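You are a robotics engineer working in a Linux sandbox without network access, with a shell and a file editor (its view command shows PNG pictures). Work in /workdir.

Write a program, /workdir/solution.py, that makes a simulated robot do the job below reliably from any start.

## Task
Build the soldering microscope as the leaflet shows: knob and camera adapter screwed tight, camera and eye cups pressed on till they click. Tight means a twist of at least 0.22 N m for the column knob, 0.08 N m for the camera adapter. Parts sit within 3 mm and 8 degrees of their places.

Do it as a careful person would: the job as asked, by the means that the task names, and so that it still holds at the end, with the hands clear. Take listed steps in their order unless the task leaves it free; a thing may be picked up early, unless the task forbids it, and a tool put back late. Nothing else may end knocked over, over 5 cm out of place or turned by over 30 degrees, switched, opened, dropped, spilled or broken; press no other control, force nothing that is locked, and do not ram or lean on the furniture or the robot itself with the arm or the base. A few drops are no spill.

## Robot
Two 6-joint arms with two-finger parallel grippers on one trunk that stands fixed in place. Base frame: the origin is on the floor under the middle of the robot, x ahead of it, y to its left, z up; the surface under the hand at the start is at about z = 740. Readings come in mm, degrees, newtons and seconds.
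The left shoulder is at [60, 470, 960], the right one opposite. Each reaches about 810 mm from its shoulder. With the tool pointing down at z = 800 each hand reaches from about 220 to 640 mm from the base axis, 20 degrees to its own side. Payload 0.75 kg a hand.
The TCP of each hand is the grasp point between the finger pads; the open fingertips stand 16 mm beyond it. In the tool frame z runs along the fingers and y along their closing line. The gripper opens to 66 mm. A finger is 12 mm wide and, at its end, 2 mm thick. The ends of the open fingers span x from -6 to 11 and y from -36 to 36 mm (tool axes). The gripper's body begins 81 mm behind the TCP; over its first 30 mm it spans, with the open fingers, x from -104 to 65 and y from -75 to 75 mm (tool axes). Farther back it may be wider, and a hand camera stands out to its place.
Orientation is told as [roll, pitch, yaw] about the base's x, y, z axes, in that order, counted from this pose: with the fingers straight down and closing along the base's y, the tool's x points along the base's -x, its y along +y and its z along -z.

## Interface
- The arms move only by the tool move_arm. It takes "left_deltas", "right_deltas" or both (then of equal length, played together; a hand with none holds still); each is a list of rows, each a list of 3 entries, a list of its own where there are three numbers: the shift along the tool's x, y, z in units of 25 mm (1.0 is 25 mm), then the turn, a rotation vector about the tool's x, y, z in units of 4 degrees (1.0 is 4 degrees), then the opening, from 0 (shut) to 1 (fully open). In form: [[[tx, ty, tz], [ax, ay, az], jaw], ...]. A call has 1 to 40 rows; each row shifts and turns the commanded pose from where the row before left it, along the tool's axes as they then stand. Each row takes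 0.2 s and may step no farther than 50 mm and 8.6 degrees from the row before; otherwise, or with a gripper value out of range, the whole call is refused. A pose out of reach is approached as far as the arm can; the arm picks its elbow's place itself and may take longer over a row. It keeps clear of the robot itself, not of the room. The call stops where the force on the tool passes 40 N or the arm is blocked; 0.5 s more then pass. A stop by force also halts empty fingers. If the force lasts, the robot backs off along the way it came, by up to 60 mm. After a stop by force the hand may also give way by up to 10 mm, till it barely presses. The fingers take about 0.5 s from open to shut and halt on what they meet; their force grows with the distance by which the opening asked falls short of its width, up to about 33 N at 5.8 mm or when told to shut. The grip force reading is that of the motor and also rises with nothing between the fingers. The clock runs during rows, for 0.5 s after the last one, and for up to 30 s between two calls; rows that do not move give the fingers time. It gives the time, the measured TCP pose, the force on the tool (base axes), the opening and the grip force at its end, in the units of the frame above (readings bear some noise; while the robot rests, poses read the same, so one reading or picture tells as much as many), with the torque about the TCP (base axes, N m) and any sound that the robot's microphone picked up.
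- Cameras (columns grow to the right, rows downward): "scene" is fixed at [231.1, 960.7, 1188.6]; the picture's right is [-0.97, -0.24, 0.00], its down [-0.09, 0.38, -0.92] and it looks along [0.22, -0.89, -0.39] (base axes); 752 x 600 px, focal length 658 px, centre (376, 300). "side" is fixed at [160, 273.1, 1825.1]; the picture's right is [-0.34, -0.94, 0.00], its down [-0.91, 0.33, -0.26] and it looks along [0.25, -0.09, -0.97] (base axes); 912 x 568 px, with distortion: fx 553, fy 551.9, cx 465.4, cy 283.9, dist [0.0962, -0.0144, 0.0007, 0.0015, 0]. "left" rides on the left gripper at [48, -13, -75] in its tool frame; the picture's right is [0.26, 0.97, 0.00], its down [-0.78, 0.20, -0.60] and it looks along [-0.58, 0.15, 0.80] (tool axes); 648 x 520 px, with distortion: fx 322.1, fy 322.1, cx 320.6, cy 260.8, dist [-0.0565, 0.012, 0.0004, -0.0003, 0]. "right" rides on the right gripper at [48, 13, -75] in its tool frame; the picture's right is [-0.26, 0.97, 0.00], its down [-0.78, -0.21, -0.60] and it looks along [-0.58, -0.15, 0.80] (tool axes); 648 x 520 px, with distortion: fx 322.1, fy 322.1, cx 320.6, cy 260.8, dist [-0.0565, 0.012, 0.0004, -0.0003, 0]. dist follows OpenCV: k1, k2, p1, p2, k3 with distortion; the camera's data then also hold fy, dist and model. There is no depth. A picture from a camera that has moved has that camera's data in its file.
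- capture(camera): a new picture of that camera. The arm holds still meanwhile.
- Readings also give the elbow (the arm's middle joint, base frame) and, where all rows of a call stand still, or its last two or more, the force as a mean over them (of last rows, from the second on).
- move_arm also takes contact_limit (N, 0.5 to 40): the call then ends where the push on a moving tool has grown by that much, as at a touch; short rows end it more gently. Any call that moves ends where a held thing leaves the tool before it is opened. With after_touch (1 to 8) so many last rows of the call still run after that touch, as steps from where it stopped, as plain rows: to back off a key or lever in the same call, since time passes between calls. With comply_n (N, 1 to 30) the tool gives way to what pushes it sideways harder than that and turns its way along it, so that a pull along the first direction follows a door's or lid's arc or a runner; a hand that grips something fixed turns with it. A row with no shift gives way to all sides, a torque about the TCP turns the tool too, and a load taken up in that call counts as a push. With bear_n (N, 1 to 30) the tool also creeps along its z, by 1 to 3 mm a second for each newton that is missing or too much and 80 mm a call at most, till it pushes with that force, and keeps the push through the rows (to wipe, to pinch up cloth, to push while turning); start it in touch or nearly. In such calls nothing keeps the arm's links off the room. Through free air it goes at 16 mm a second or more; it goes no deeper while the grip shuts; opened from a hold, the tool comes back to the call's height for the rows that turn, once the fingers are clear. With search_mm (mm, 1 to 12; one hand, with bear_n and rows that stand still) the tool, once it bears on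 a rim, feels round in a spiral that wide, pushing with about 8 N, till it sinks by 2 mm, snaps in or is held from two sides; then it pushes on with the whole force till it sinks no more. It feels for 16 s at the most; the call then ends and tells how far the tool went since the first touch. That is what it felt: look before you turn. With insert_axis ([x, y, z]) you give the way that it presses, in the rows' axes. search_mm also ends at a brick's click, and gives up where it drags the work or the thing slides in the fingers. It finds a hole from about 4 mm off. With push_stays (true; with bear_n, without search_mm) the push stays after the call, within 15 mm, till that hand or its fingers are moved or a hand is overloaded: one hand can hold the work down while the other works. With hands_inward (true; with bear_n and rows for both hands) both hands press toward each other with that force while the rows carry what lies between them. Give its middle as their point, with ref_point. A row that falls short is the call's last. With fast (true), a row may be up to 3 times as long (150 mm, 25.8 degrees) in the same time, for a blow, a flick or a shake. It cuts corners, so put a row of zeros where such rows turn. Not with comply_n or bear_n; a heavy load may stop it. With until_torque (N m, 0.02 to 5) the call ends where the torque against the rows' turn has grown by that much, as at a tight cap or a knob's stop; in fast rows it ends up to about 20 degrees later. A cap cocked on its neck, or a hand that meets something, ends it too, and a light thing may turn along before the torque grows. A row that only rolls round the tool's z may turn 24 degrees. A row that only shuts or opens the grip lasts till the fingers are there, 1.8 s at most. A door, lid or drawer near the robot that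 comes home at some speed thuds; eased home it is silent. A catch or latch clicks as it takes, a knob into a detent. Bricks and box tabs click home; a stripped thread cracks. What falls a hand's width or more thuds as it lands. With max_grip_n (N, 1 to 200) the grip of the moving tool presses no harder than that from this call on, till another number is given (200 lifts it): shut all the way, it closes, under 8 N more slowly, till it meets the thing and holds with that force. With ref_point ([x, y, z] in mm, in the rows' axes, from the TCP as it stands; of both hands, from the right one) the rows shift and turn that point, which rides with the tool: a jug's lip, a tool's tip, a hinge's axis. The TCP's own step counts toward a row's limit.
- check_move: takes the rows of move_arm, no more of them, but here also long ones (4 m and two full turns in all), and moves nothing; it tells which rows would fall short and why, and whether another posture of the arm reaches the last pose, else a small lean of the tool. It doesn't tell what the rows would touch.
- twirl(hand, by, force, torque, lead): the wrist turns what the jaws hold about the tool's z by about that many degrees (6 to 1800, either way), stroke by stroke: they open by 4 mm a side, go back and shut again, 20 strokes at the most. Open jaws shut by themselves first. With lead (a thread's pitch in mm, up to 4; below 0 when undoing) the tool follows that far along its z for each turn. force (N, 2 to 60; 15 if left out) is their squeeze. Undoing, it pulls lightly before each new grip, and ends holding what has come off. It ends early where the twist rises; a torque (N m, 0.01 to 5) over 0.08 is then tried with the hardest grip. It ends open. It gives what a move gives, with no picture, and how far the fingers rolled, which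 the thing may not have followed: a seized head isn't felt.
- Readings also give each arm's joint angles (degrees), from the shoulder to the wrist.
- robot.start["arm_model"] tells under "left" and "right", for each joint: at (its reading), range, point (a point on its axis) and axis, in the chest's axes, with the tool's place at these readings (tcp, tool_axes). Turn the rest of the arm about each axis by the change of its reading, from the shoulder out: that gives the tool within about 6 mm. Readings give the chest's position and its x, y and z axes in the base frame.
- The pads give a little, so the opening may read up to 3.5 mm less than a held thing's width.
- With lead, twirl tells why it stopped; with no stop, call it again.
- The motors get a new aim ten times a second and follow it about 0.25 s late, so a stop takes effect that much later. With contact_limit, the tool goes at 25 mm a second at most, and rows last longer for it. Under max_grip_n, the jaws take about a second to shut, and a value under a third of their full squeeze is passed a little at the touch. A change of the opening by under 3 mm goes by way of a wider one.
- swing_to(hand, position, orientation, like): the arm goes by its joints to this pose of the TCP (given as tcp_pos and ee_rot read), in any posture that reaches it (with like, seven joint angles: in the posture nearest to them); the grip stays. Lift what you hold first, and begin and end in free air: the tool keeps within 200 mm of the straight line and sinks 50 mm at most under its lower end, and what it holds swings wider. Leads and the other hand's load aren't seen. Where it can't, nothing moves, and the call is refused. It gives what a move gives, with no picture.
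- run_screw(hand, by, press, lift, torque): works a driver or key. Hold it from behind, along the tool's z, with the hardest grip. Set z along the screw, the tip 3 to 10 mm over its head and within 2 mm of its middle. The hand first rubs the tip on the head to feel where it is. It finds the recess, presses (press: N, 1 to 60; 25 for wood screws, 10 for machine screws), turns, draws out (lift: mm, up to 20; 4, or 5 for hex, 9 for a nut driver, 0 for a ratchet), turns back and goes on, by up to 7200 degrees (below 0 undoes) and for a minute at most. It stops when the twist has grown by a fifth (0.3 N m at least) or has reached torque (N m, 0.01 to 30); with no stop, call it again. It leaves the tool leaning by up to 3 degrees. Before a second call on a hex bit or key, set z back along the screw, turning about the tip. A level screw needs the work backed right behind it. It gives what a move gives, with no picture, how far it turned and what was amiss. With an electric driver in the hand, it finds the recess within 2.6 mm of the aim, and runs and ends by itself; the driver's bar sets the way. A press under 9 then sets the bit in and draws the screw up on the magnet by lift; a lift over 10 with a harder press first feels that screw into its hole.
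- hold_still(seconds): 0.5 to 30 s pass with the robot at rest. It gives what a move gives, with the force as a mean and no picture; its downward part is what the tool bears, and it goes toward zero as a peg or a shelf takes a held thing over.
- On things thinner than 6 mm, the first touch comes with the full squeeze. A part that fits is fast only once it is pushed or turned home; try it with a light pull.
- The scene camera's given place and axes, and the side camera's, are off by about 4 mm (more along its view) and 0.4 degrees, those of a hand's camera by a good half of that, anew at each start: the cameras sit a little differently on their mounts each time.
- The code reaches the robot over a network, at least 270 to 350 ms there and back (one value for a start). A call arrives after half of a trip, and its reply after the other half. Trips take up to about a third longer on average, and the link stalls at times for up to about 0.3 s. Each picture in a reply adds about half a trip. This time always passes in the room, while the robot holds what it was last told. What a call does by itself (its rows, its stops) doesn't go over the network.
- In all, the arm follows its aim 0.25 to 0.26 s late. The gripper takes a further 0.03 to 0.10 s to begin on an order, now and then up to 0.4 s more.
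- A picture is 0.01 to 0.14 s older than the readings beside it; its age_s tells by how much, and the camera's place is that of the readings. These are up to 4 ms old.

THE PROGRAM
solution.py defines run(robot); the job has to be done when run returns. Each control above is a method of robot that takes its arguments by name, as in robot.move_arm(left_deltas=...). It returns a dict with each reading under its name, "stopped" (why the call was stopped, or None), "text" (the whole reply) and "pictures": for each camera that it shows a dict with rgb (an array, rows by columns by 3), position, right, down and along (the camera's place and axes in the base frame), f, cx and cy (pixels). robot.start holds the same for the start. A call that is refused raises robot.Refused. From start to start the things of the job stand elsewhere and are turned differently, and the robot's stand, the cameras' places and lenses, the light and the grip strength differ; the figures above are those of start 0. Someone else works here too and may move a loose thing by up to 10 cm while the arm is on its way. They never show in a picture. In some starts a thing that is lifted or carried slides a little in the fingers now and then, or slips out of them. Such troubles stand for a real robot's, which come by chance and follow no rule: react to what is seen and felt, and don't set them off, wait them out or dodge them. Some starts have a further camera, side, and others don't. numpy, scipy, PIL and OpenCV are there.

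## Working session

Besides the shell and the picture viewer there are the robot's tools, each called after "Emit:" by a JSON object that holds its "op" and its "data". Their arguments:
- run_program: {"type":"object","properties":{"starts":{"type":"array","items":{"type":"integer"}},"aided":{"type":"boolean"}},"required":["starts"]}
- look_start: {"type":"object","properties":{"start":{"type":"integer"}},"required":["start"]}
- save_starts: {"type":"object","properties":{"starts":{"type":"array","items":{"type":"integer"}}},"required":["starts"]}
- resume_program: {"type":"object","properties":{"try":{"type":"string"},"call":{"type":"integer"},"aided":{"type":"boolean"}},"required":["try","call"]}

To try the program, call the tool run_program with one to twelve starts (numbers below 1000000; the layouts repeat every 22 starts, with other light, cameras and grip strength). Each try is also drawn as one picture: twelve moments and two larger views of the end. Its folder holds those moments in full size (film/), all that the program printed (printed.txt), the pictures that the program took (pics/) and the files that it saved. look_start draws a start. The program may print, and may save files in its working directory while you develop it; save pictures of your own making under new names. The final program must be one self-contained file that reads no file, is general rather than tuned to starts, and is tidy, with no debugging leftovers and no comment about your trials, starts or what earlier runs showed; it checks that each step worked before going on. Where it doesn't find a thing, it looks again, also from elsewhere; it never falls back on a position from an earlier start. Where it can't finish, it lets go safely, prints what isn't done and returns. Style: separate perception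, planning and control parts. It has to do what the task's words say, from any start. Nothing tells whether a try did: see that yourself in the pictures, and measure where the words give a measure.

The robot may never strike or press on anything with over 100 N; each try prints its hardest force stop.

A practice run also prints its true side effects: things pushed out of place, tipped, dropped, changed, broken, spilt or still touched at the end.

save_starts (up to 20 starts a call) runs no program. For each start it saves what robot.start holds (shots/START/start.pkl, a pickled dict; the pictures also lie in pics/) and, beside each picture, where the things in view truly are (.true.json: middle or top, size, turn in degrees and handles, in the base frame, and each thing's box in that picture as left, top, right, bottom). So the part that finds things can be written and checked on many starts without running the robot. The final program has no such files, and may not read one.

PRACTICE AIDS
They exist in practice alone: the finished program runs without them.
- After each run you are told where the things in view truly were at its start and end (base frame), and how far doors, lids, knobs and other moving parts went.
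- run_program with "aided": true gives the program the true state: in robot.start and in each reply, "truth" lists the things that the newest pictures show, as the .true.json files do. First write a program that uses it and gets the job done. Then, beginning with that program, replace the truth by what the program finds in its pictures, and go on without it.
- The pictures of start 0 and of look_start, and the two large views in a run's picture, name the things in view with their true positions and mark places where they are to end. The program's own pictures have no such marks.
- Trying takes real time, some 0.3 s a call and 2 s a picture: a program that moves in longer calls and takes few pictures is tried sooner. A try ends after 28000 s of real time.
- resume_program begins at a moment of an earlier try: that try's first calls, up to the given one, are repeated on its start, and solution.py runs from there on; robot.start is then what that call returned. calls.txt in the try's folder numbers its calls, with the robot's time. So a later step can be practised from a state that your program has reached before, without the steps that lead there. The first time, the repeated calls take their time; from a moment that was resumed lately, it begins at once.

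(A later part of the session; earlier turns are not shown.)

```bash
cd /workdir && awk '$1>=58 && $1<=320' runs/029_start8/notes.txt | cut -c1-200
```

```text
58 missing []
58 == focus arm left False 37.4 23.0
61 inspect T(  0 -2 -2)[236/260 bg 294/325] ring light [141 156] stage plate [0 0] spot lamp [0 0]
64 inspect T(  0 -2 -1)[220/260 bg 24/25 | 232/260 bg 153/169]
65 in (0.0 -0.4 3.0) 
66 in (0.4 -0.3 2.8) 
67 in (0.0 -1.9 4.0) 
67 SETBACK the fingers do not get round the focus arm
70 == focus arm left False 37.4 23.0
72 inspect T(  0 -2 -1)[237/260 bg 103/112] ring light [78 86] stage plate [0 0] spot lamp [0 0]
75 inspect T(  0 -2 -1)[205/260 bg 30/31 | 238/260 bg 25/26]
76 in (1.7 -0.2 1.9) 
77 in (0.2 0.8 0.3) 
78 shut 37.4 37.6
80 held T( -0 -2 -1)[216/260 bg 0/0] (-0.1 -0.0 0.1 -0.3 0.1 0.3)
84 down (2.1 0.4 0.4 0.3 -0.3 0.1) (-4.2 5.1 -2.3)
88 inspect T( -0 -2 -0)[207/260 bg 498/549] spot lamp [154 179] eye cup [36 37] eye cup [32 32]
88 == focus arm right True 37.4 27.0
91 inspect T( -0 -1 -0)[232/260 bg 355/377] spot lamp [73 89] eye cup [82 87] eye cup [16 16]
94 inspect T( -0 -1 -0)[214/260 bg 18/18 | 233/260 bg 184/185]
95 in (0.6 0.3 0.5) 
96 shut 37.4 37.8
98 held T( -1 -1 -1)[214/260 bg 10/10] (-0.2 0.1 0.2 0.2 -0.2 -0.0)
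100 above T( -1 -0  1)[207/260 bg 99/109] (-7.1 0.1 26.7) h 119.5 (1.2 1.0 -0.3) F (0.6 0.9 -2.2)  
104 hover T( -1 -1  1)[205/260 bg 100/118 | 156/202 bg 316/367] (1.5 -0.9 20.4) h 113.2 (0.9 -0.7 0.5) F (-0.8 0.2 -1.2)  
107 hover T( -1 -1  1)[211/260 bg 95/101 | 146/260 bg 257/297] (0.7 -0.7 3.5) h 96.3 (-0.4 0.2 -0.4) F (-0.9 -0.1 -0.8)  
108 try (0.0 -0.0) (-0.3 -0.1 -5.3) h 87.5 (-0.2 0.2 -0.0) F (0.3 -0.1 -1.1)  
110 look T( -0 -1  1)[215/260 bg 94/96 | 162/260 bg 249/291] (-0.1 -0.1 -5.3) h 87.5 (-0.2 0.2 0.0) F (0.3 -0.1 -1.1)  
111 slid (-0.2 0.0 -23.4) h 69.4 (-0.1 -0.0 -0.1) F (-0.5 1.0 -1.8)  
112 slid (0.1 0.1 -42.0) h 50.8 (-0.0 -0.1 -0.1) F (0.1 0.3 -1.8)  
113 slid (0.2 0.1 -60.5) h 32.3 (-0.1 -0.1 -0.2) F (-0.7 1.1 -1.1)  
114 slid (0.3 0.1 -79.9) h 12.9 (-0.2 -0.0 -0.0) F (-0.8 0.8 -0.2)  
115 slid (0.2 0.1 -91.2) h 1.6 (-0.2 -0.0 -0.1) F (0.0 -0.2 -1.1)  
116 pressed (-0.1 0.1 -93.1) h -0.3 (0.0 -0.0 -0.2) F (-0.6 -0.8 0.8)  
121 left T( -1 -1  1)[182/260 bg 149/189 | 194/260 bg 248/322] focu:0/1 (0.0 -0.2 -92.5) h 0.3 (-0.2 -0.8 -0.3) F (5.1 2.6 -0.8)  
121 DONE 8 focus arm
121 == zoom body right True 57.8 20.0
124 inspect T( -0 -1  1)[230/260 bg 279/306] prism head [116 126] column knob [68 78] spot lamp [61 67]
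128 inspect T( -0 -1  0)[191/260 bg 16/18 | 230/260 bg 34/35]
129 in (0.1 0.1 0.2) 
130 shut 57.8 57.0
132 held T( -1 -1  0)[207/260 bg 23/24] (-1.9 -0.3 0.7 0.2 -3.2 -0.1)
134 SLIP 0.54 0.81 (0.1 0.0 -0.1 -0.1 -0.1 0.0)
134 above T( -1 -1  0)[211/260 bg 336/419] (-0.9 -6.3 31.6) h 63.8 (-1.2 -1.0 0.2) F (0.3 0.0 -1.0)  
138 hover T( -1 -1  1)[204/260 bg 314/408 | 108/136 bg 421/520] (-0.5 2.0 14.8) h 47.0 (-0.0 -0.2 0.4) F (0.2 0.0 -1.3)  
141 hover T( -1 -1  1)[202/260 bg 326/414 | 115/147 bg 416/520] (0.1 -0.2 5.2) h 37.4 (-0.1 0.1 -0.1) F (0.0 0.5 -0.5)  
142 try (0.0 -0.0) (-0.0 -0.1 -5.8) h 26.4 (0.0 0.2 -0.1) F (0.2 0.6 -1.6)  
144 look T( -1 -1  1)[189/260 bg 333/424 | 99/110 bg 410/507] (-0.2 -0.2 -5.9) h 26.3 (0.2 0.2 0.2) F (0.2 0.6 -1.6)  
145 slid (-0.1 -0.6 -26.6) h 5.6 (0.0 0.1 -0.3) F (-0.8 -0.6 -1.3)  
146 slid (0.1 -0.4 -31.0) h 1.2 (-0.1 0.1 -0.2) F (-0.6 0.4 -1.1)  
147 pressed (0.6 0.5 -31.6) h 0.6 (0.2 -0.1 0.1) F (-1.2 -0.8 8.7)  
148 pressed (0.7 0.8 -31.7) h 0.5 (0.0 -0.3 0.0) F (-1.3 -1.2 7.5)  
153 left T( -1 -2  0)[192/260 bg 405/471 | 199/260 bg 403/468] focu:-1/1 (0.4 -0.7 -31.4) h 0.8 (-0.6 -0.2 0.7) F (0.7 0.6 -4.0)  
153 DONE 11 zoom body
153 == prism head right True 58.0 1.2
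156 inspect T(  1 -1  0)[226/260 bg 231/255] spacer sleeve [ 96 102] guard lens [ 92 110] camera [0 0]
160 inspect T(  1 -1  0)[192/260 bg 40/40 | 225/260 bg 43/43]
161 in (5.3 0.7 20.2) 
162 in (5.0 0.7 20.6) stopped in row 11 (right hand): the force on the tool passed its limit at 41 N (the readings are from after the stop); the commanded pose is now the measured one
162 SETBACK the fingers do not get round the prism head
164 == prism head right True 58.0 1.2
166 inspect T( -1 -1  1)[208/260 bg 155/164] spacer sleeve [0 0] guard lens [62 63] camera [0 0]
170 inspect T( -1 -1  0)[211/260 bg 263/288 | 213/260 bg 91/101]
171 in (0.6 -0.2 -0.3) 
172 shut 58.0 57.9
174 held T( -1 -1  0)[204/260 bg 259/292] (-0.3 -0.2 -0.2 0.4 0.2 -1.1)
177 above T( -2 -1 -0)[172/260 bg 211/332] (1.4 -2.4 29.7) h 37.9 (-0.8 -1.4 -0.3) F (-3.7 -2.5 -4.4)  
181 hover T( -1 -1 -0)[192/260 bg 253/350 | 183/244 bg 432/592] (-3.1 0.1 13.6) h 21.8 (-0.1 0.3 0.1) F (1.2 0.8 -0.7)  
184 hover T( -2 -0  1)[196/260 bg 261/335 | 203/260 bg 400/536] (0.7 -0.1 4.5) h 12.7 (0.0 0.1 -0.0) F (0.7 0.7 -0.5)  
185 try (0.0 -0.0) (-0.5 -0.2 -5.0) h 3.2 (0.0 -0.1 0.3) F (0.8 1.1 -1.2)  
187 look T( -2 -0  0)[187/260 bg 261/328 | 195/260 bg 319/411] (-0.2 0.0 -4.8) h 3.4 (0.0 -0.1 0.3) F (0.8 1.1 -1.2)  
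188 pressed (-0.3 -0.1 -8.1) h 0.1 (0.4 -0.1 0.1) F (2.3 0.8 8.6)  
193 left T( -1 -1  0)[187/260 bg 324/495 | 200/260 bg 309/378] focu:-1/1 head:-1/1 (0.1 0.3 -7.5) h 0.7 (0.8 0.6 0.0) F (0.2 0.1 -2.7)  
193 DONE 12 prism head
193 == camera adapter right True 31.3 0.9
196 inspect T(  0  0 -1)[127/167 bg 41/41] column knob [0 0] spacer sleeve [0 0] eyepiece [0 0]
199 inspect T( -0  0 -0)[180/236 bg 41/41 | 128/169 bg 41/41]
200 in (1.3 -0.1 1.8) 
201 in (-0.1 -0.7 -0.4) 
202 shut 31.3 30.7
204 held T( -1 -0 -0)[185/260 bg 30/30] (0.7 -0.4 -0.2 0.4 1.4 -0.0)
206 above T(  0 -2  0)[172/256 bg 451/681] (-1.7 -1.6 27.9) h 33.1 (-0.9 1.0 -0.1) F (-2.0 -2.4 -1.0)  
210 hover T( -1 -1  1)[178/260 bg 494/707 | 78/96 bg 647/818] (0.2 0.5 14.4) h 19.6 (-0.0 -0.9 -0.4) F (-0.7 -0.1 1.4)  
213 hover T( -1 -1  1)[164/260 bg 484/699 | 69/97 bg 629/800] (-0.1 0.5 5.4) h 10.6 (-0.3 -0.1 0.2) F (1.8 0.4 1.2)  
214 hop (0.7 -0.5 4.3) h 9.5 (-0.1 0.1 0.0) F (0.8 2.0 1.4)  
215 hop (0.5 -0.6 5.0) h 10.2 (0.0 -0.0 -0.3) F (0.4 0.6 1.5)  
216 hop (0.9 -0.4 3.3) h 8.5 (-0.1 0.1 -0.1) F (-1.1 -0.5 1.3)  
217 hop (-0.9 0.1 5.2) h 10.4 (0.2 -0.0 0.2) F (-0.5 0.4 0.8)  
219 look T( -0 -1  1)[176/260 bg 490/695 | 65/94 bg 621/794] (-0.8 0.1 5.1) h 10.3 (0.2 -0.2 0.2) F (-0.5 0.4 0.8)  
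220 touch (0.4 0.4 -1.1) h 4.1 (-0.0 -0.3 -0.2) F (-0.1 0.8 2.2)  
222 look T( -0 -1  0)[171/260 bg 483/724 | 65/96 bg 572/739] focu:-1/1 head:-1/1 adap:97/0z969 (0.3 -0.3 -1.4) h 3.8 (0.5 -0.2 -0.8) F (-0.1 0.8 2.2)  
222 steady 58.0 (-0.0 -1.0 -0.2) (0.0 49.7 15.4)
226 in (0.9 -1.0 -0.6) 
227 shut 58.0 57.9
227 range 25 -90 0.0
228 turn (0.5 -1.6 -3.7) h 1.5 (-0.7 -0.1 -90.0) F (-1.7 -2.2 1.1)  
230 turn 203.2 114.6 30.1 (-32.0 -12.0 11.0)  (1.2 -1.3 -1.5) h 3.7 (-0.5 -0.0 -89.7) F (-1.0 -1.3 1.0)  
232 turn 318.3 115.1 30.2 (-18.0 -22.0 10.0)  (1.4 -0.7 -1.2) h 4.0 (-0.2 -0.2 -90.0) F (-3.4 -2.4 -0.4)  
235 turn 329.6 11.3 30.4 (-1.0 -1.0 -6.0) focu:-1/1 head:-2/1 adap:131/1z967 (-0.1 -1.7 -1.6) h 3.6 (-0.2 0.1 13.9) F (-0.6 -0.4 1.6) stopped in row 5 (right hand): the torque grew by the amount 
239 turn 444.7 115.1 30.7 (-27.0 -2.0 9.0) focu:-1/1 head:-1/1 adap:16/1z967 (2.0 -0.9 -3.7) h 1.5 (-0.1 -0.2 -89.8) F (3.7 2.2 2.7)  
241 turn 559.4 114.6 30.6 (-26.0 -27.0 8.0)  (1.8 -1.1 -4.5) h 0.7 (-0.4 -0.1 -90.1) F (-0.2 -0.5 -0.3)  
243 turn 674.0 114.6 30.2 (-14.0 -21.0 12.0)  (2.5 -0.2 -1.9) h 3.3 (-0.1 -0.1 -89.8) F (-6.0 -3.9 -0.3)  
245 turn 789.3 115.3 30.2 (-18.0 -6.0 7.0)  (1.6 -1.2 -2.3) h 2.9 (-0.1 -0.1 -90.1) F (-1.6 -0.8 -0.7)  
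248 turn 904.0 114.6 30.4 (-17.0 -8.0 11.0) focu:-1/1 head:-1/1 adap:-82/1z966 (1.8 -0.6 -3.1) h 2.1 (-0.1 -0.1 -89.9) F (2.5 2.2 0.1)  
250 turn 1019.4 115.4 30.2 (-4.0 -22.0 7.0)  (2.5 -0.5 -2.3) h 2.9 (-0.0 -0.2 -90.2) F (-1.3 -3.0 -0.4)  
253 turn 1089.2 69.8 30.5 (-5.0 11.0 -20.0) focu:-1/1 head:-1/1 adap:97/1z965 (0.8 0.2 -3.6) h 1.6 (-0.2 0.1 -44.6) F (-0.2 1.3 0.9) stopped in row 15 (right hand): the torque grew by the amoun 
254   back (-0.8 -1.2 -3.8) 
255   back (-0.7 1.4 4.7) 
258 turn 1095.3 6.1 30.3 (-4.0 -13.0 -21.0) focu:-1/1 head:-1/1 adap:97/1z965 (1.2 -1.4 -1.0) h 4.2 (-0.1 -0.0 18.9) F (-1.4 -0.1 -0.6) stopped in row 5 (right hand): the torque grew by the amount 
261 turn 1096.6 1.3 30.4 (23.0 -14.0 -19.0) focu:-1/1 head:-1/1 adap:98/1z965 (-0.3 -1.8 -5.1) h 0.1 (-0.2 0.1 24.2) F (-1.7 -0.2 0.0) stopped in row 4 (right hand): the torque grew by the amount 
264 SLIPTEST 30.4 (12.0 -14.0 48.0) focu:-1/1 head:-1/1 adap:96/1z965 (-0.4 -0.9 -5.6) h -0.4 (-0.2 0.4 -4.6) F (-4.4 -4.1 -2.6) test 
271 left T(  0 -2  2)[145/230 bg 489/674] focu:-1/1 head:-2/1 adap:96/1z965 (0.2 -1.2 -3.7) h 1.5 (-0.9 -1.9 0.6) F (-2.0 -1.7 -0.6)  
271 DONE 13 camera adapter
271 == camera right True 44 2.9
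274 inspect [93/167 bg 316/361] guard lens [117 151] spot lamp [45 56] spacer sleeve [0 0]
277 inspect [113/171 bg 94/94 | 101/161 bg 156/157]
278 in (1.0 0.0 0.6) 
279 shut 44 42.8
281 held [110/199 bg 89/89] (-0.7 -0.4 -0.2 0.2 -0.0 -0.0)
283 above [159/210 bg 380/513] (-2.4 -2.8 32.3) h 38.1 (-0.3 -0.3 0.3) F (-6.2 -5.5 -4.2)  
287 hover [154/207 bg 375/498 | 124/153 bg 406/544] (-2.0 2.1 15.8) h 21.6 (-0.1 0.1 0.8) F (0.0 -0.1 1.0)  
290 hover [152/210 bg 374/462 | 120/159 bg 408/513] (0.4 -0.9 2.8) h 8.6 (-0.4 -0.0 0.3) F (-0.1 0.9 1.4)  
291 hop (-0.2 0.1 3.7) h 9.5 (0.2 0.1 -0.3) F (-0.8 0.6 0.1)  
293 look [153/207 bg 373/462 | 119/146 bg 412/518] (-0.3 0.5 3.8) h 9.6 (0.6 0.4 -0.3) F (-0.8 0.6 0.1)  
294 touch (0.6 -0.8 -1.1) h 4.7 (-0.0 -0.2 -0.1) F (0.3 0.5 1.3)  
296 look [158/211 bg 363/449 | 115/151 bg 402/495] focu:-1/1 head:-1/1 adap:97/1z965 (0.8 -0.9 -1.2) h 4.6 (-0.6 -0.4 -0.1) F (0.3 0.5 1.3)  
297 press 0 (0.4 -0.4 -6.1) h -0.3 (-0.0 -0.2 -0.3) F (5.5 4.0 8.3)  heard: snap
299 look [160/211 bg 360/453 | 122/159 bg 361/445] focu:-1/1 head:-1/1 adap:97/1z965 (0.2 -0.8 -6.3) h -0.5 (0.0 0.1 -0.2) F (5.5 4.0 8.3)  heard: snap
300 press 4 (-1.0 -0.2 -5.3) h 0.5 (-0.2 0.1 0.2) F (-2.4 -1.5 -1.8)  
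302 look [164/212 bg 356/447 | 120/162 bg 338/445] focu:-1/1 head:-1/3 adap:97/3z966 (0.2 -0.7 -6.6) h -0.8 (0.6 1.2 -0.3) F (-2.4 -1.5 -1.8)  
303 press 8 (-0.4 -0.2 -6.2) h -0.4 (-0.1 0.1 -0.1) F (3.1 2.5 8.4)  
305 look [154/205 bg 355/445 | 120/161 bg 336/445] focu:-1/1 head:-1/4 adap:97/4z967 (0.3 -0.7 -6.6) h -0.8 (0.8 1.1 -0.4) F (3.1 2.5 8.4)  
306 press 12 (0.1 -1.7 -7.3) h -1.5 (-0.2 0.0 -0.6) F (4.0 2.9 14.1)  
308 look [148/200 bg 339/433 | 116/155 bg 346/449] focu:0/1 head:0/4 adap:98/4z966 (0.5 -0.9 -6.6) h -0.8 (0.7 1.0 -1.0) F (4.0 2.9 14.1)  
309 press 16 (1.9 -3.5 -8.2) h -2.4 (-0.4 -0.1 -0.3) F (1.2 -0.4 14.3)  
311 SLIP 0.55 0.75 (0.2 -0.1 -0.6 -1.6 -2.3 -0.1)
311 look [153/208 bg 328/420 | 121/149 bg 367/462] focu:1/1 head:1/3 adap:99/3z966 (0.7 -1.0 -6.7) h -0.9 (0.6 1.2 -1.1) F (1.2 -0.4 14.3)  
312 press 20 (2.7 -3.9 -9.0) h -3.2 (-0.3 0.1 -0.4) F (2.8 1.5 20.7)  
314 look [131/196 bg 340/419 | 113/141 bg 375/469] focu:2/1 head:2/1 adap:100/1z965 (1.3 -0.9 -6.9) h -1.1 (1.5 -0.1 -1.1) F (2.8 1.5 20.7)  
315 press 25 (1.0 -3.7 -23.5) h -17.7 (-1.4 1.7 -0.4) F (-0.1 -2.2 17.6)  
317 SLIP 0.25 0.69 (0.1 -0.0 -16.5 0.5 -4.4 0.1)
317 look [126/217 bg 335/415 | 84/102 bg 350/454] focu:3/1 head:4/1 adap:102/1z965 (1.0 -0.4 -6.9) h -1.1 (1.9 -0.1 -2.1) F (-0.1 -2.2 17.6)  
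318 press 30 (-1.2 -0.9 -26.7) h -20.9 (-0.3 2.4 -0.7) F (-3.0 -2.6 22.9)  
320 SETBACK the camera has slipped from the fingers
```

```bash
cd /workdir && echo "#4"; awk '$1>=368' runs/029_start4/notes.txt | cut -c1-200; echo "#19"; awk '$1>=372' runs/029_start19/notes.txt | cut -c1-200
```

```text
#4
368 left T( -5 -1  1)[113/127 bg 199/230 | 65/70 bg 443/503] ring:-1/2 (0.7 -0.4 -68.0) h 0.8 (-0.1 -2.2 -0.1) F (7.1 7.2 -1.9)  
368 DONE 7 spacer sleeve
368 == focus arm left False 37.4 3.0
371 inspect T( -4 -0 -0)[233/260 bg 83/100] eye cup [0 0] eyepiece [0 0] zoom body [0 0]
374 inspect T( -4 -0 -0)[203/260 bg 31/31 | 232/260 bg 82/99]
375 in (-0.7 1.0 -0.5) 
376 shut 37.4 37.5
378 held T( -4 -0 -1)[211/260 bg 16/20] (0.0 0.0 0.3 -0.4 -0.1 -0.1)
382 down (-0.0 -0.1 0.4 -0.3 -0.2 0.3) (-6.0 4.8 1.1)
386 inspect T( -5 -0 -0)[202/260 bg 102/102] eye cup [0 0] eyepiece [0 0] zoom body [0 0]
386 == focus arm right True 37.4 57.0
389 inspect T( -5  0  0)[235/260 bg 231/278] eye cup [39 45] eyepiece [0 0] zoom body [0 0]
392 inspect T( -5 -0  0)[183/260 bg 201/208 | 235/260 bg 194/234]
393 in (-1.0 0.6 -1.1) 
394 shut 37.4 37.6
396 held T( -5  0  1)[141/260 bg 143/144] (0.2 -1.0 1.1 -0.9 -0.9 -0.4)
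397 SETBACK the right arm was stopped on its way: stopped in row 5 (right hand): the force on the tool passed its limit at 40 N (the readings are from after the stop); the commanded pose is now the me
399 SLIP 0.48 0.62 (-4.0 -1.2 -3.1 -2.5 15.5 -2.0)
401 SLIP 0.46 0.60 (3.9 1.2 3.3 2.6 -16.2 2.2)
403 down (-0.2 0.9 0.2 0.3 -0.5 0.4) (0.3 -2.2 1.1)
407 inspect T(-50 50 19)[31/260 bg 115/134] eye cup [18 22] eyepiece [0 0] eyepiece [0 0]
407 SETBACK the focus arm is not where it was
419 searched []
419 == focus arm left False 37.4 23.0
421 inspect T( -6  0  0)[237/260 bg 633/691] eye cup [79 83] eyepiece [0 0] zoom body [0 0]
424 inspect T( -6  0  0)[214/260 bg 198/209 | 241/260 bg 556/608]
425 in (0.7 -0.7 2.9) 
426 in (0.8 -2.2 2.1) 
427 in (0.3 -0.9 1.3) 
428 shut 37.4 37.9
430 held T( -6 -0  0)[229/260 bg 188/198] (-0.4 -0.9 -1.7 0.5 1.3 -0.6)
434 down (0.2 0.6 0.2 -0.1 0.0 0.4) (-1.0 2.5 1.7)
438 inspect T( -5 -0  0)[207/260 bg 38/38] eye cup [0 0] eyepiece [0 0] zoom body [0 0]
438 == focus arm right True 37.4 47.0
441 inspect T( -5  0  0)[219/260 bg 449/489] eye cup [65 71] eyepiece [0 0] zoom body [0 0]
444 inspect T( -5  0 -0)[213/260 bg 51/51 | 216/260 bg 432/478]
445 in (0.2 0.2 -0.3) 
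446 shut 37.4 37.9
448 held T( -6  0  0)[207/260 bg 19/19] (0.5 0.2 4.0 0.3 -3.8 -0.0)
449 SETBACK the right arm was stopped on its way: stopped in row 3 (right hand): the force on the tool passed its limit at 40 N (the readings are from after the stop); the commanded pose is now the me
451 SETBACK the right arm finds no free way
451 GAVE UP the focus arm could not be fitted
#19
372 left T( -5 -7  1)[78/122 bg 570/738 | 51/61 bg 451/557] ring:0/2 (0.7 -0.1 -68.1) h 0.7 (-0.4 -1.7 0.0) F (5.7 6.5 -2.0)  
372 DONE 7 spacer sleeve
372 == focus arm left False 37.4 23.0
375 inspect T( -7-11 -0)[237/260 bg 47/59] eye cup [0 0] eyepiece [0 0] eye cup [0 0]
378 inspect T( -7-11  0)[216/260 bg 39/54 | 233/260 bg 49/58]
379 in (3.4 -3.1 5.5) 
380 in (0.2 -0.8 4.1) 
381 in (0.7 -1.2 4.2) 
381 SETBACK the fingers do not get round the focus arm
384 == focus arm left False 37.4 47.0
386 inspect T( -6 -8  0)[242/260 bg 54/80] eye cup [0 0] eyepiece [0 0] eye cup [0 0]
389 inspect T( -6 -8 -0)[208/260 bg 55/66 | 234/260 bg 44/79]
390 in (0.1 -0.8 0.1) 
391 shut 37.4 38.0
393 held T( -7 -7 -0)[208/260 bg 32/37] (-0.4 0.1 0.3 -0.0 0.4 -0.2)
398 down (2.0 -0.2 -0.1 0.0 -0.5 -0.2) (2.6 -4.6 1.6)
402 inspect T( -6 -7 -0)[210/260 bg 146/146] eye cup [0 0] eyepiece [0 0] eye cup [0 0]
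402 == focus arm right True 37.4 37.0
405 inspect T( -6 -7 -0)[246/260 bg 115/135] eye cup [0 0] eyepiece [0 0] eye cup [0 0]
408 inspect T( -6 -7 -0)[216/260 bg 163/164 | 246/260 bg 118/136]
409 in (-1.0 -0.4 0.6) 
410 shut 37.4 37.6
412 held T( -6 -7 -0)[226/260 bg 153/153] (0.1 0.3 0.4 0.3 -0.7 0.0)
414 above T( -6 -7  0)[218/260 bg 79/85] (-4.1 -2.5 32.4) h 79.2 (1.2 0.1 -0.0) F (5.5 8.4 -2.8)  
418 hover T( -6 -7  0)[209/260 bg 77/80 | 83/95 bg 570/702] (-0.9 0.2 19.3) h 66.1 (1.7 0.2 -0.2) F (0.1 0.0 -1.2)  
421 hover T( -6 -7  1)[216/260 bg 63/66 | 151/200 bg 507/605] (-0.8 1.7 4.9) h 51.7 (0.1 -0.0 0.5) F (-0.1 1.3 -1.2)  
422 try (0.0 -0.0) (0.7 0.3 -1.7) h 45.1 (-0.1 -0.2 -0.1) F (-3.3 0.2 5.4)  
423 try (0.0 0.0) (0.5 0.6 -2.2) h 44.6 (-0.3 -0.5 -0.1) F (-1.4 2.5 4.8)  
425 look T( -6 -7  0)[216/260 bg 64/65 | 184/260 bg 508/619] (0.6 0.5 -1.9) h 44.9 (-0.2 -0.7 0.1) F (-1.4 2.5 4.8)  
426 slid (-4.3 2.9 -10.6) h 36.2 (0.3 -0.9 -0.0) F (-9.4 -2.7 7.8)  
429 SLIP 0.35 0.76 (-1.4 -0.0 1.4 1.5 -11.3 0.9)
429 stuck T( -6 -7  0)[213/260 bg 94/96 | 172/260 bg 520/626] (2.3 1.7 2.7) h 49.5 (-0.6 -11.2 -1.3) F (-5.5 -5.3 -5.1)  
430 slid (2.3 3.7 -2.8) h 44.0 (0.7 -1.4 0.6) F (-8.2 -6.5 2.6)  
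433 stuck T( -7 -7  0)[214/260 bg 87/89 | 148/206 bg 527/650] (2.8 1.0 4.6) h 51.4 (0.6 -5.9 0.9) F (-7.1 -7.6 -7.1)  
434 slid (1.7 3.1 -0.9) h 45.9 (0.7 -1.4 0.6) F (-8.9 -6.1 1.5)  
437 SLIP 0.61 0.75 (-0.4 -0.0 0.5 -0.1 -2.5 -0.2)
437 stuck T( -6 -7  1)[204/260 bg 93/97 | 132/178 bg 558/673] (2.6 0.8 4.3) h 51.1 (-0.0 -2.6 0.5) F (-8.2 -8.0 -6.3)  
442 left T(  3 -7-11)[59/260 bg 79/116 | 39/260 bg 336/481] ring:0/2 focu:0/30 (-0.0 0.2 -46.8) h 0.0 (0.0 -0.0 0.1) F (-1.1 -0.5 -2.8)  
445 left T(  3 -7-11)[36/260 bg 507/608 | 27/260 bg 369/526] ring:0/2 focu:0/30 (-0.0 -0.0 -46.8) h 0.0 (0.0 -0.0 0.0) F (8.0 2.3 -0.5)  
448 left T(  3 -7-11)[76/260 bg 227/272 | 31/260 bg 346/488] ring:0/2 focu:0/30 (0.1 -0.1 -46.8) h 0.0 (0.0 -0.0 0.0) F (-2.4 -7.3 0.4)  
448 SETBACK the focus arm is not in its place
457 searched ['focus arm']
515 surveyed []
515 SETBACK the focus arm seems to lie where no hand can take it
523 searched []
523 SETBACK the focus arm seems to lie where no hand can take it
523 GAVE UP the focus arm could not be fitted
```

```bash
cd /workdir && cat src/f_grasps.py
```

```text
# ======================================================================================
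# Planning: where the parts belong, how to grip them, and which hand takes them there
# ======================================================================================


class Step:
    """One step of the leaflet: a kind of part and its seat, in the frame of the part that bears it or of the stand.

    The part meets its mate `travel` above the seat; the fingers may let go `drop` above it. A part with a thread
    of some `pitch` is tight at some `twist` (N m).
    """

    def __init__(self, kind, seat, travel, on=None, drop=0.0, pitch=0.0, twist=0.0, clicks=False):
        self.kind, self.seat, self.travel, self.on = kind, seat, travel, on
        self.drop, self.pitch, self.twist, self.clicks = drop, pitch, twist, clicks
        self.mouth, self.thing = kind.mouth, None

    def bearer(self, world):
        return world.stand if self.on is None else self.on.thing

    def goal(self, world):
        return (world.stand.pose if self.on is None else self.on.frame(world)) @ self.seat

    def swing(self, world):
        """The turn about its mouth that would set the seated part straight."""
        return yaw_of(inverse(self.thing.pose) @ self.goal(world))

    def way_out(self, world, thing, spare):
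        """The shift that takes a part off this mate, or else just up, with some room to spare."""
        seat = self.goal(world) @ pose(self.mouth)
        mouth = apply(inverse(seat), apply(thing.pose, self.mouth if thing.pose[2, 2] > 0 else 2 * thing.kind.middle))
        if norm(mouth[:2]) < 6 and -5 < mouth[2] < self.travel + 5:
            return seat[:3, 2] * (self.travel - mouth[2] + spare)
        return 2 * spare * UP

    def frame(self, world):
        """Pose of the seated part; a round one is given the turn of its seat."""
        goal, actual = self.goal(world), self.thing.pose
        if not self.kind.is_round:
            return actual
        return pose(actual[:3, 3], swing(goal[:3, 2], actual[:3, 2]) @ goal[:3, :3])


def leaflet_steps():
    def on_column(z):
        return pose((COLUMN_X, 0, z))

    sides = (-1, 1)
    light = Step(RING_LIGHT, pose((0, 0, 119.4)), 92.8)
    holder = Step(FOCUS_ARM, pose((0, 0, 165.4)), 46.8)
    zoom = Step(ZOOM, pose((0, 0, -14.8)), 32.2, holder)
    head = Step(HEAD, pose((0, 0, 69.8)), 8.2, zoom)
    adapter = Step(ADAPTER, pose((12, 0, 31.6)), 5.2, head, pitch=1.0, twist=0.08)
    eyepieces = [Step(EYEPIECE, pose((-16.7, 33 * side, 31.6), rot_y(-30)) @ pose((0, 0, 7.1)), 22, head) for side in sides]
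    return [Step(PLATE, pose((0, 0, 22.7)), 4.5, drop=2.5),
            *(Step(CLIP, pose((42, 34 * side, BASE_TOP)), 8) for side in sides),
            *(Step(LAMP, pose((0, 69 * side, BASE_TOP), rot_z(-90 * side)), 14) for side in sides),
            light, Step(LENS, pose((0, 0, 5.5)), 10, light), Step(SLEEVE, on_column(143.4), 68.8), holder,
            Step(WASHER, on_column(209.4), 2.8, drop=3.0), Step(KNOB, on_column(213.4), 5.3, pitch=1.25, twist=0.22),
            zoom, head, adapter, Step(CAMERA, pose((0, 0, 32.1)), 5.8, adapter, clicks=True), *eyepieces,
            *(Step(CUP, pose((0, 0, 43.8)), 5.4, eyepiece, clicks=True) for eyepiece in eyepieces)]


ALL_ROUND = range(0, 360, 15)
PAD = np.array([(x, 0, z) for x in np.arange(-8.5, 13) for z in np.arange(-3.5, 17)
                if -1.6 - 0.35 * (16.5 - z) < x < 8.4 + 0.2 * (17.5 - z)])
FINGERTIP = FINGER_SKIN[FINGER_SKIN[:, 2] > -2]
FINGER_SHANK = FINGER_SKIN[FINGER_SKIN[:, 2] <= -2]


def patch(width, span, tips, frame=None, turns=(0,), cost=0.0, from_below=False, slack=14.0):
    """Grips across a surface that spans a range of heights along the z of a frame: (tool pose, width, opening, contact, cost).

    The fingers lean by any angle and reach down to one of the heights `tips`. They have the surface amid their
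    pads or, at some cost, near their ends.
    """
    frames = [pose() if frame is None else frame]
    frames += [frames[0] @ pose(UP * sum(span), rot_x(180))] * from_below
    grips = []
    for lean, roll, tip in itertools.product(range(0, 91, 10), (0, 180), tips):
        axes = rot_y(-lean) @ TOOL_DOWN @ rot_z(roll)
        lowest = min(axes[2] @ TIP_FRONT, axes[2] @ TIP_BACK)
        heights, before = PAD @ axes[2] - lowest + tip, -99.0
        for start, shallow in ((-4, 0.0), (10, 0.8), (14, 2.0)):
            touching = PAD[(heights > span[0]) & (heights < span[1]) & (PAD[:, 2] > start)]
            if len(touching) > 8 and touching.mean(0) @ axes[0] > before + 2:
                before = touching.mean(0) @ axes[0]
                tool = pose((-before, 0, tip - lowest), axes)
                grips += [(base @ pose(rotation=rot_z(turn)) @ tool, width, min(width + slack, FULL_OPENING), touching.mean(0),
                           cost + shallow + 6 / math.sqrt(len(touching)))
                          for base, turn in itertools.product(frames, turns)]
    return grips


def patches(kind):
    along, across = (0, 180), (90, 270)
    if kind is HEAD:
        grips = [patch(58, (9, 32), (11, 17), pose((0, y, 0)), across) for y in (-36, -18, 0, 18, 36)]
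        grips += [patch(29.6, (6, 29), (10, 15), pose((-16.7, y, 31.6), rot_y(-30)), ALL_ROUND, 2.0) for y in (-33, 33)]
    elif kind is RING_LIGHT:
        grips = [patch(27.4, (1, 11.7), (2.5,), pose((x, 0, 0)), along) for x in (61, 70)]
        grips += [patch(39.6, (0, 24), (13,), pose(kind.mouth), ALL_ROUND, 0.5)]
        grips += [patch(18.1, (1, 15.4), (5, 9), pose(rot_z(turn) @ (0, 33, 0), rot_z(turn)), along, 3.0, slack=10.0)
                  for turn in (0, -20, -40, 180, 200, 220)]
    elif kind is FOCUS_ARM:
        grips = [patch(37.4, (8, 23), (14.5,), pose((63.2, 0, 21.6), rot_y(-47)), along, slack=8.0)]
    elif kind is LAMP:
        grips = [patch(25.6, (0, 15.5), (3,), None, ALL_ROUND, from_below=True),
                 patch(17.6, (16, 40), (18,), None, ALL_ROUND, 0.3, from_below=True)]
    else:
        grips = [patch(*{PLATE: (56, (0, 9), (2.5, 3.5), None, across),
                         CLIP: (15.8, (9.7, 15.5), (8, 10.5), None, ALL_ROUND),
                         LENS: (55.6, (10.3, 19), (8, 12)),
                         SLEEVE: (35.6, (0, 22), (3, 8, 13)),
                         WASHER: (37.4, (-0.5, 4.5), (1,)),
                         KNOB: (39.6, (10, 22), (7, 11, 14)),
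                         ZOOM: (57.8, (32.2, 69.6), (36, 45, 54)),
                         ADAPTER: (31.3, (0, 31.5), (7, 14, 20)),
                         CAMERA: (44, (8.5, 32), (8, 14, 19)),
                         EYEPIECE: (29.7, (22, 43.8), (21, 26, 30)),
                         CUP: (34, (0, 13), (1.5, 3, 7))}[kind], from_below=not kind.reversible)]
    return sum(grips, [])


def room_of(field, tools, opening):
    """How much of the wanted clearance the hand has in each of some poses: little at its tips, more behind."""
    body, room = np.r_[BODY_SKIN, WRIST_SKIN], np.full(len(tools), 1.0)
    stages = ((field.coarse, body[::9]), (field.fine, both_fingers(FINGERTIP, opening)),
              (field.coarse, both_fingers(FINGER_SHANK, opening)), (field.coarse, body))
    for measure, points in stages:
        alive = room > LEAST_ROOM
        room[alive] = np.minimum(room[alive], least(measure, tools[alive], points, np.minimum(5.2 - 0.16 * points[:, 2], 18)))
    return room


LEAST_ROOM, GRIP_TWIST = 0.25, 37.0


class Grips:
    """Tool poses in a part's frame, each with the fingers' opening, the width and the place on the pads that they meet, and a cost.

    The part's weight twists a grip about its closing line by the share of `levers` that is upright.
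    """

    def __init__(self, poses, openings, widths=0.0, contacts=0.0, costs=0.0, levers=0.0):
        self.poses = poses
        self.openings, self.widths, self.costs = (np.broadcast_to(values, len(poses)) for values in (openings, widths, costs))
        self.contacts, self.levers = (np.broadcast_to(values, (len(poses), 3)) for values in (contacts, levers))

    def __len__(self):
        return len(self.poses)

    def levers_of(self, point):
        """For each grip, what gives the torque about its closing line of a force at a point of the part."""
        middles = np.einsum("nij,nj->ni", self.poses[:, :3, :3], self.contacts) + self.poses[:, :3, 3]
        return np.cross(self.poses[:, :3, 1], point - middles)


@functools.cache
def grips_of(kind):
    """The ways to hold a kind of part in which the hand gets round it."""
    poses, widths, openings, contacts, costs = (np.array(column) for column in zip(*patches(kind)))
    field = Field(kind.skin.min(0) - 24, kind.skin.max(0) + 24, 2.0).plus(kind.solid)
    keep = least(field.coarse, poses, BODY_SKIN) > 8
    for width, opening in np.unique(np.c_[widths, openings], axis=0):
        for back, gap in ((0, width + 5), *((back, opening) for back in (0, 10, 20, 32, 45))):
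            chosen = keep & (widths == width)
            keep[chosen] = least(field.fine, poses[chosen], both_fingers(FINGER_SKIN, gap) - back * UP) > (2.5 if gap > width + 12 else 0.5)
    grips = Grips(poses[keep], openings[keep], widths[keep], contacts[keep], costs[keep])
    grips.levers = kind.weight / GRIP_TWIST * grips.levers_of(kind.centre)
    return grips


# Places on the parts that can swing on their seats, and the ways to push there to turn them anticlockwise.
POKES = {RING_LIGHT: [((0, 42, 8), (0, -1, 0))], FOCUS_ARM: [((0, 36.9, 9), (0, -1, 0))],
         HEAD: [((29, 36, 20), (-1, 0, 0)), ((-29, -36, 15), (1, 0, 0))]}


def pokes_at(point, way):
    """Poses of shut fingers whose foremost corner, along a way, is at a point."""
    axes = np.array([rot_z(turn) @ rot_y(-lean) @ TOOL_DOWN @ rot_z(roll)
                     for turn, lean, roll in itertools.product(range(0, 360, 20), range(20, 91, 10), range(0, 360, 45))])
    ends = both_fingers(np.array([TIP_FRONT, TIP_BACK]) + (0, 1.4, 0), 0) @ axes.transpose(0, 2, 1)
    poses = np.array([pose(point - end[(end @ way).argmax()], turn) for end, turn in zip(ends, axes)])
    return Grips(poses, 0.0, costs=3 * (1 - axes[:, :, 2] @ way))


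def likenesses(kind, where):
    """The turns, in a part's own frame, after which it looks the same; a round one's first has its y level."""
    start = math.degrees(math.atan2(where[2, 1], where[2, 0])) if kind.is_round else 0.0
    turns = [pose(rotation=rot_z(start + turn)) for turn in np.arange(0, 360, kind.period or 15)]
    flips = [pose(), pose(2 * kind.middle * UP, rot_x(180))][:1 + kind.reversible]
    return np.array([turn @ flip for flip in flips for turn in turns])


class Site:
    """A pose of a part, with the cost of each grip of each hand there, and the likeness with which it is least.

    The fingers may let go short of it by `leeway`.
    """

    def __init__(self, kind, where, cost=0.0, leeway=0 * UP):
        self.pose, self.cost, self.leeway, self.likenesses = where, cost, leeway, likenesses(kind, where)
        self.costs, self.choice = None, None


class Move:
    """One carry: a hand takes a part, with the tool at `grip` in its frame, lifts it and brings it to the pose `goal`."""

    def __init__(self, thing, grips, source, site, choice, lift, is_final):
        taken, left = source.likenesses[source.choice[choice]], site.likenesses[site.choice[choice]]
        self.thing, self.hand, self.index, self.lift, self.is_final = thing, HANDS[choice[0]], choice[1], lift, is_final
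        self.grip, self.goal = taken @ grips.poses[self.index], site.pose @ left @ inverse(taken)
        self.width, self.opening, self.contact = grips.widths[self.index], grips.openings[self.index], grips.contacts[self.index]


class Bench:
    """The free ground round the stand, on a grid in the mat's frame."""

    CELL = 8.0

    def __init__(self, world, without):
        self.mat = world.mat.pose
        x, y = np.meshgrid(np.arange(BENCH_X[0] + 6, 200, self.CELL), np.arange(-BENCH_Y + 25, BENCH_Y - 25, self.CELL), indexing="ij")
        self.spots = np.stack([x, y, ground_height(x, y)], -1)
        places = apply(self.mat, self.spots + 5 * UP)
        others = [t.solid for t in world.things() if t not in (*without, world.mat)] + world.clutter
        self.room = Solid.union(others).distance(places.reshape(-1, 3), 50.0).reshape(x.shape).astype(np.float32)
        self.room[(self.spots[..., 2] == BASE_TOP) | (cv2.morphologyEx(self.spots[..., 2], cv2.MORPH_GRADIENT, np.ones((3, 3))) > 0)] = 0
        left, right = (np.linalg.norm((places - shoulder(hand))[..., :2], axis=-1) for hand in HANDS)
        self.zones = np.maximum(left, right) / 50, np.abs(left - 470) / 120, np.abs(right - 470) / 120
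        self.middle = places.reshape(-1, 3)[self.zones[0].argmin()] + (70, 0, 0)

    def places(self, kind, axes, counts):
        """Poses of a part, turned by `axes`, on level ground: so many within reach of both hands, of the left and of the right."""
        skin = (kind.skin - kind.middle) @ axes.T
        half = math.ceil(kind.radius / self.CELL)
        footprint = np.zeros((2 * half + 1,) * 2, np.uint8)
        cv2.fillConvexPoly(footprint, cv2.convexHull(np.rint(skin[:, 1::-1] / self.CELL + half).astype(np.int32)), 1)
        room = cv2.erode(self.room, footprint, borderValue=0)
        for zone, count in zip(self.zones, counts):
            costs = np.where(room > 9, zone - room / 22, np.inf)
            for _ in range(count):
                if np.isfinite(costs.min()):
                    spot = self.spots.reshape(-1, 3)[costs.argmin()]
                    costs[np.linalg.norm(self.spots - spot, axis=-1) < 45] = np.inf
                    yield self.mat @ pose(spot - skin[:, 2].min() * UP - axes @ kind.middle, axes)


class Planner:
    """Finds the carries that take a part to its seat, if need be by way of free places on the bench."""

    REGRASP, GOOD_ENOUGH, TOLERABLE = 3.0, 4.0, 11.0
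    LIFTS = (0 * UP, 50 * UP)

    def __init__(self, world, calibrations, thing, ignored=(), further=()):
        self.world, self.calibrations, self.thing, self.kind = world, calibrations, thing, thing.kind
        self.grips, self.without = grips_of(thing.kind), [thing, *ignored]
        self.field = world.field(self.without, further)

    def bench(self):
        return Bench(self.world, self.without)

    @property
    def other_rests(self):
        """Besides upright, the rests that are most like how the part lies, and on a side rather than upside down."""
        rests = [] if self.kind.reversible else self.kind.rests[1:]
        return sorted(rests, key=lambda rest: norm(rest[2] - self.thing.pose[2, :3]) + 3 * abs(rest[2, 2]))[:2]

    def rate(self, site, rises=LIFTS, wanted=True, strokes=False):
        """Rates the grips at a site; the part also has to be in reach when shifted by each of `rises`."""
        grips, frames = self.grips, site.pose @ site.likenesses
        twists = np.abs(frames[:, 2, :3] @ grips.levers.T) * (not self.thing.seated)
        wanted = wanted & (twists.min(0) < 1)
        tools, twists = frames[:, None] @ grips.poses[wanted], twists[:, wanted]
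        openings = np.broadcast_to(grips.openings[wanted], twists.shape)
        costs = np.full((len(HANDS),) + twists.shape, np.inf)
        for index, hand in enumerate(HANDS):
            wrists = tools[..., :3, 3] - WRIST_TO_TCP * tools[..., :3, 2]
            chosen = (twists < 1) & (wrists[..., 2] > TABLE_Z + 70) & (np.linalg.norm(wrists - shoulder(hand), axis=-1) < 625)
            if chosen.any():
                poses = np.array([tools[chosen] + pose(rise) - pose() for rise in rises] + [tools[chosen] @ pose(-40 * UP)])
                postures = self.calibrations[hand].rough_joints(poses)
                twisted = (np.ptp(np.nan_to_num(postures), axis=0).max(-1) > 50) | (strokes & (np.abs(postures[0, :, 5]) > 140))
                costs[index, chosen] = awkwardness(postures).max(0) + 2 * twists[chosen] ** 2 + np.where(twisted, np.inf, 0)
        for opening in np.unique(grips.openings):
            chosen = np.isfinite(costs).any(0) & (openings == opening)
            room = room_of(self.field, tools[chosen] + pose(site.leeway) - pose(), opening)
            costs[:, chosen] += np.where(room > LEAST_ROOM, 5 * (1 - room) ** 2, np.inf)
        if strokes:
            ahead = np.maximum.accumulate([np.roll(costs, k, 1) for k in range(8)])
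            costs = np.min([ahead[k] + 14 / k - 2 for k in range(2, 8)], 0)
        site.costs, site.choice = np.full((len(HANDS), len(grips)), np.inf), np.zeros((len(HANDS), len(grips)), int)
        site.costs[:, wanted], site.choice[:, wanted] = costs.min(1) + grips.costs[wanted] / 2, costs.argmin(1)
        return site

    def source(self, lift):
        """The site where the part is; grips like those that have failed cost more."""
        source = self.rate(Site(self.kind, self.thing.pose), (0 * UP, lift))
        for failed in self.thing.shunned:
            alike = (self.grips.poses[:, :3, :3] * self.grips.poses[failed.index, :3, :3]).sum((1, 2)) - 3
            source.costs[HANDS.index(failed.hand)] += 2.5 * np.exp(6 * alike)
        return source

    def stops(self, rests, wanted=True, leeway=0.0):
        """Rated sites where the part can be set down."""
        sites = []
        for rest in rests:
            alike = self.kind.is_round and abs(rest[2, 2]) > 0.99
            for yaw in range(0, 1 if alike else int(self.kind.period or 360), 30):
                sites += [self.rate(Site(self.kind, place, self.REGRASP + 2 * (rest[2, 2] < 0.99), leeway * UP), wanted=wanted)
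                          for place in self.bench.places(self.kind, rot_z(yaw) @ rest, (7, 3, 3) if alike else (3, 1, 1))]
        return sites

    def best_carry(self, source, options, lift, target=None):
        """The least cost and its carry, given sites with the cost of each grip from there on; no carry if it is infinite."""
        cost, site, costs = min((((source.costs + costs).min(), site, costs) for site, costs in options),
                                key=lambda option: option[0], default=(np.inf, None, None))
        if np.isinf(cost):
            return cost, None
        choice = np.unravel_index((source.costs + costs).argmin(), source.costs.shape)
        return cost, Move(self.thing, self.grips, source, site, choice, lift, site is target)

    def plan(self, step):
        """The cost of the best way to the seat of a step, and its first carry."""
        seat, lift = step.goal(self.world), step.way_out(self.world, self.thing, 25.0)
        source, target = self.source(lift), Site(self.kind, seat, leeway=step.drop * seat[:3, 2])
        self.rate(target, (0 * UP, (step.travel + 25) * seat[:3, 2]), strokes=step.pitch > 0)
        target.costs += (self.grips.levers_of(step.mouth)[:, 2] / 35) ** 2
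        usable = np.isfinite(np.minimum(source.costs, target.costs)).any(0)
        options, onward, upright = [(target, target.costs)], target.costs, self.kind.rests[:1]
        for rests, wanted, rounds, enough in ((upright, usable, 1, self.GOOD_ENOUGH), (upright + self.other_rests, True, 3, self.TOLERABLE)):
            if (source.costs + onward).min() > enough and np.isfinite(source.costs.min() + target.costs.min()):
                stops = self.stops(rests, wanted)
                for _ in range(rounds):
                    options += [(site, site.costs + site.cost + (site.costs + onward).min()) for site in stops]
                    onward = np.min([costs for _, costs in options], 0)
        return self.best_carry(source, options, lift, target)

    def make_way(self, step):
        """A carry that takes a loose part out of the way, where that opens a way to the seat; else None."""
        points = np.array([self.thing.middle, self.bench.middle, step.goal(self.world)[:3, 3]])
        others = [t for t in self.world.loose() if t is not self.thing]
        others.sort(key=lambda t: t.solid.distance(points, 999).min())
        for count in range(1, min(len(others), 8) + 1):
            if Planner(self.world, self.calibrations, self.thing, others[:count]).plan(step)[1] is not None:
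                moves = (Planner(self.world, self.calibrations, t).set_aside(points) for t in others[count - 1::-1])
                return next(filter(None, moves), None)
        return None

    def set_aside(self, points):
        """A carry to a place well away from some points, best on the side of the hand that is nearer the stand."""
        source = self.source(self.LIFTS[1])
        far = np.array([[norm(self.world.stand.middle - shoulder(hand)) / 100] for hand in HANDS])
        stops = self.stops(self.kind.rests[:1] + self.other_rests[:1], np.isfinite(source.costs).any(0))
        options = [(site, site.costs + site.cost + far) for site in stops if np.linalg.norm(points - site.pose[:3, 3], axis=1).min() > 150]
        return self.best_carry(source, options, self.LIFTS[1])[1]

    def put_away(self, hand, place, opening):
        """A pose on the bench at which a hand can leave the part, which it holds at a place in its tool frame."""
        self.grips = Grips(inverse(place)[None], opening)
        sites, hand = self.stops(self.kind.rests[:1] + self.other_rests, leeway=5.0), HANDS.index(hand)
        site = min(sites, key=lambda site: site.cost + site.costs[hand, 0], default=None)
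        if site is None or np.isinf(site.costs[hand, 0]):
            raise Setback(f"there is no room to put the {self.kind.name} down")
        return site.pose @ site.likenesses[site.choice[hand, 0]]

    def in_place(self, hands, strokes=False):
        """The best grip, by one of some hands, of the part where it is seated; None if there is none."""
        site = self.rate(Site(self.kind, self.thing.pose), (0 * UP,), strokes=strokes)
        return self.best_carry(site, [(site, [[0 if hand in hands else np.inf] for hand in HANDS])], 0 * UP)[1]

    def poke(self, turn):
        """The best pose of shut fingers to turn the seated part one way, with the way back as its lift; None if there is none."""
        self.field, options = self.field.plus(self.thing.solid), []
        for point, way in np.array(POKES[self.kind]) * [1, np.sign(turn), 1]:
            self.grips, away = pokes_at(point, way), -self.thing.pose[:3, :3] @ way
            site = self.rate(Site(self.kind, self.thing.pose, leeway=4 * away), (0 * UP, 35 * away))
            options.append(self.best_carry(site, [(site, 0.0)], away))
        return min(options, key=lambda option: option[0])[1]
```

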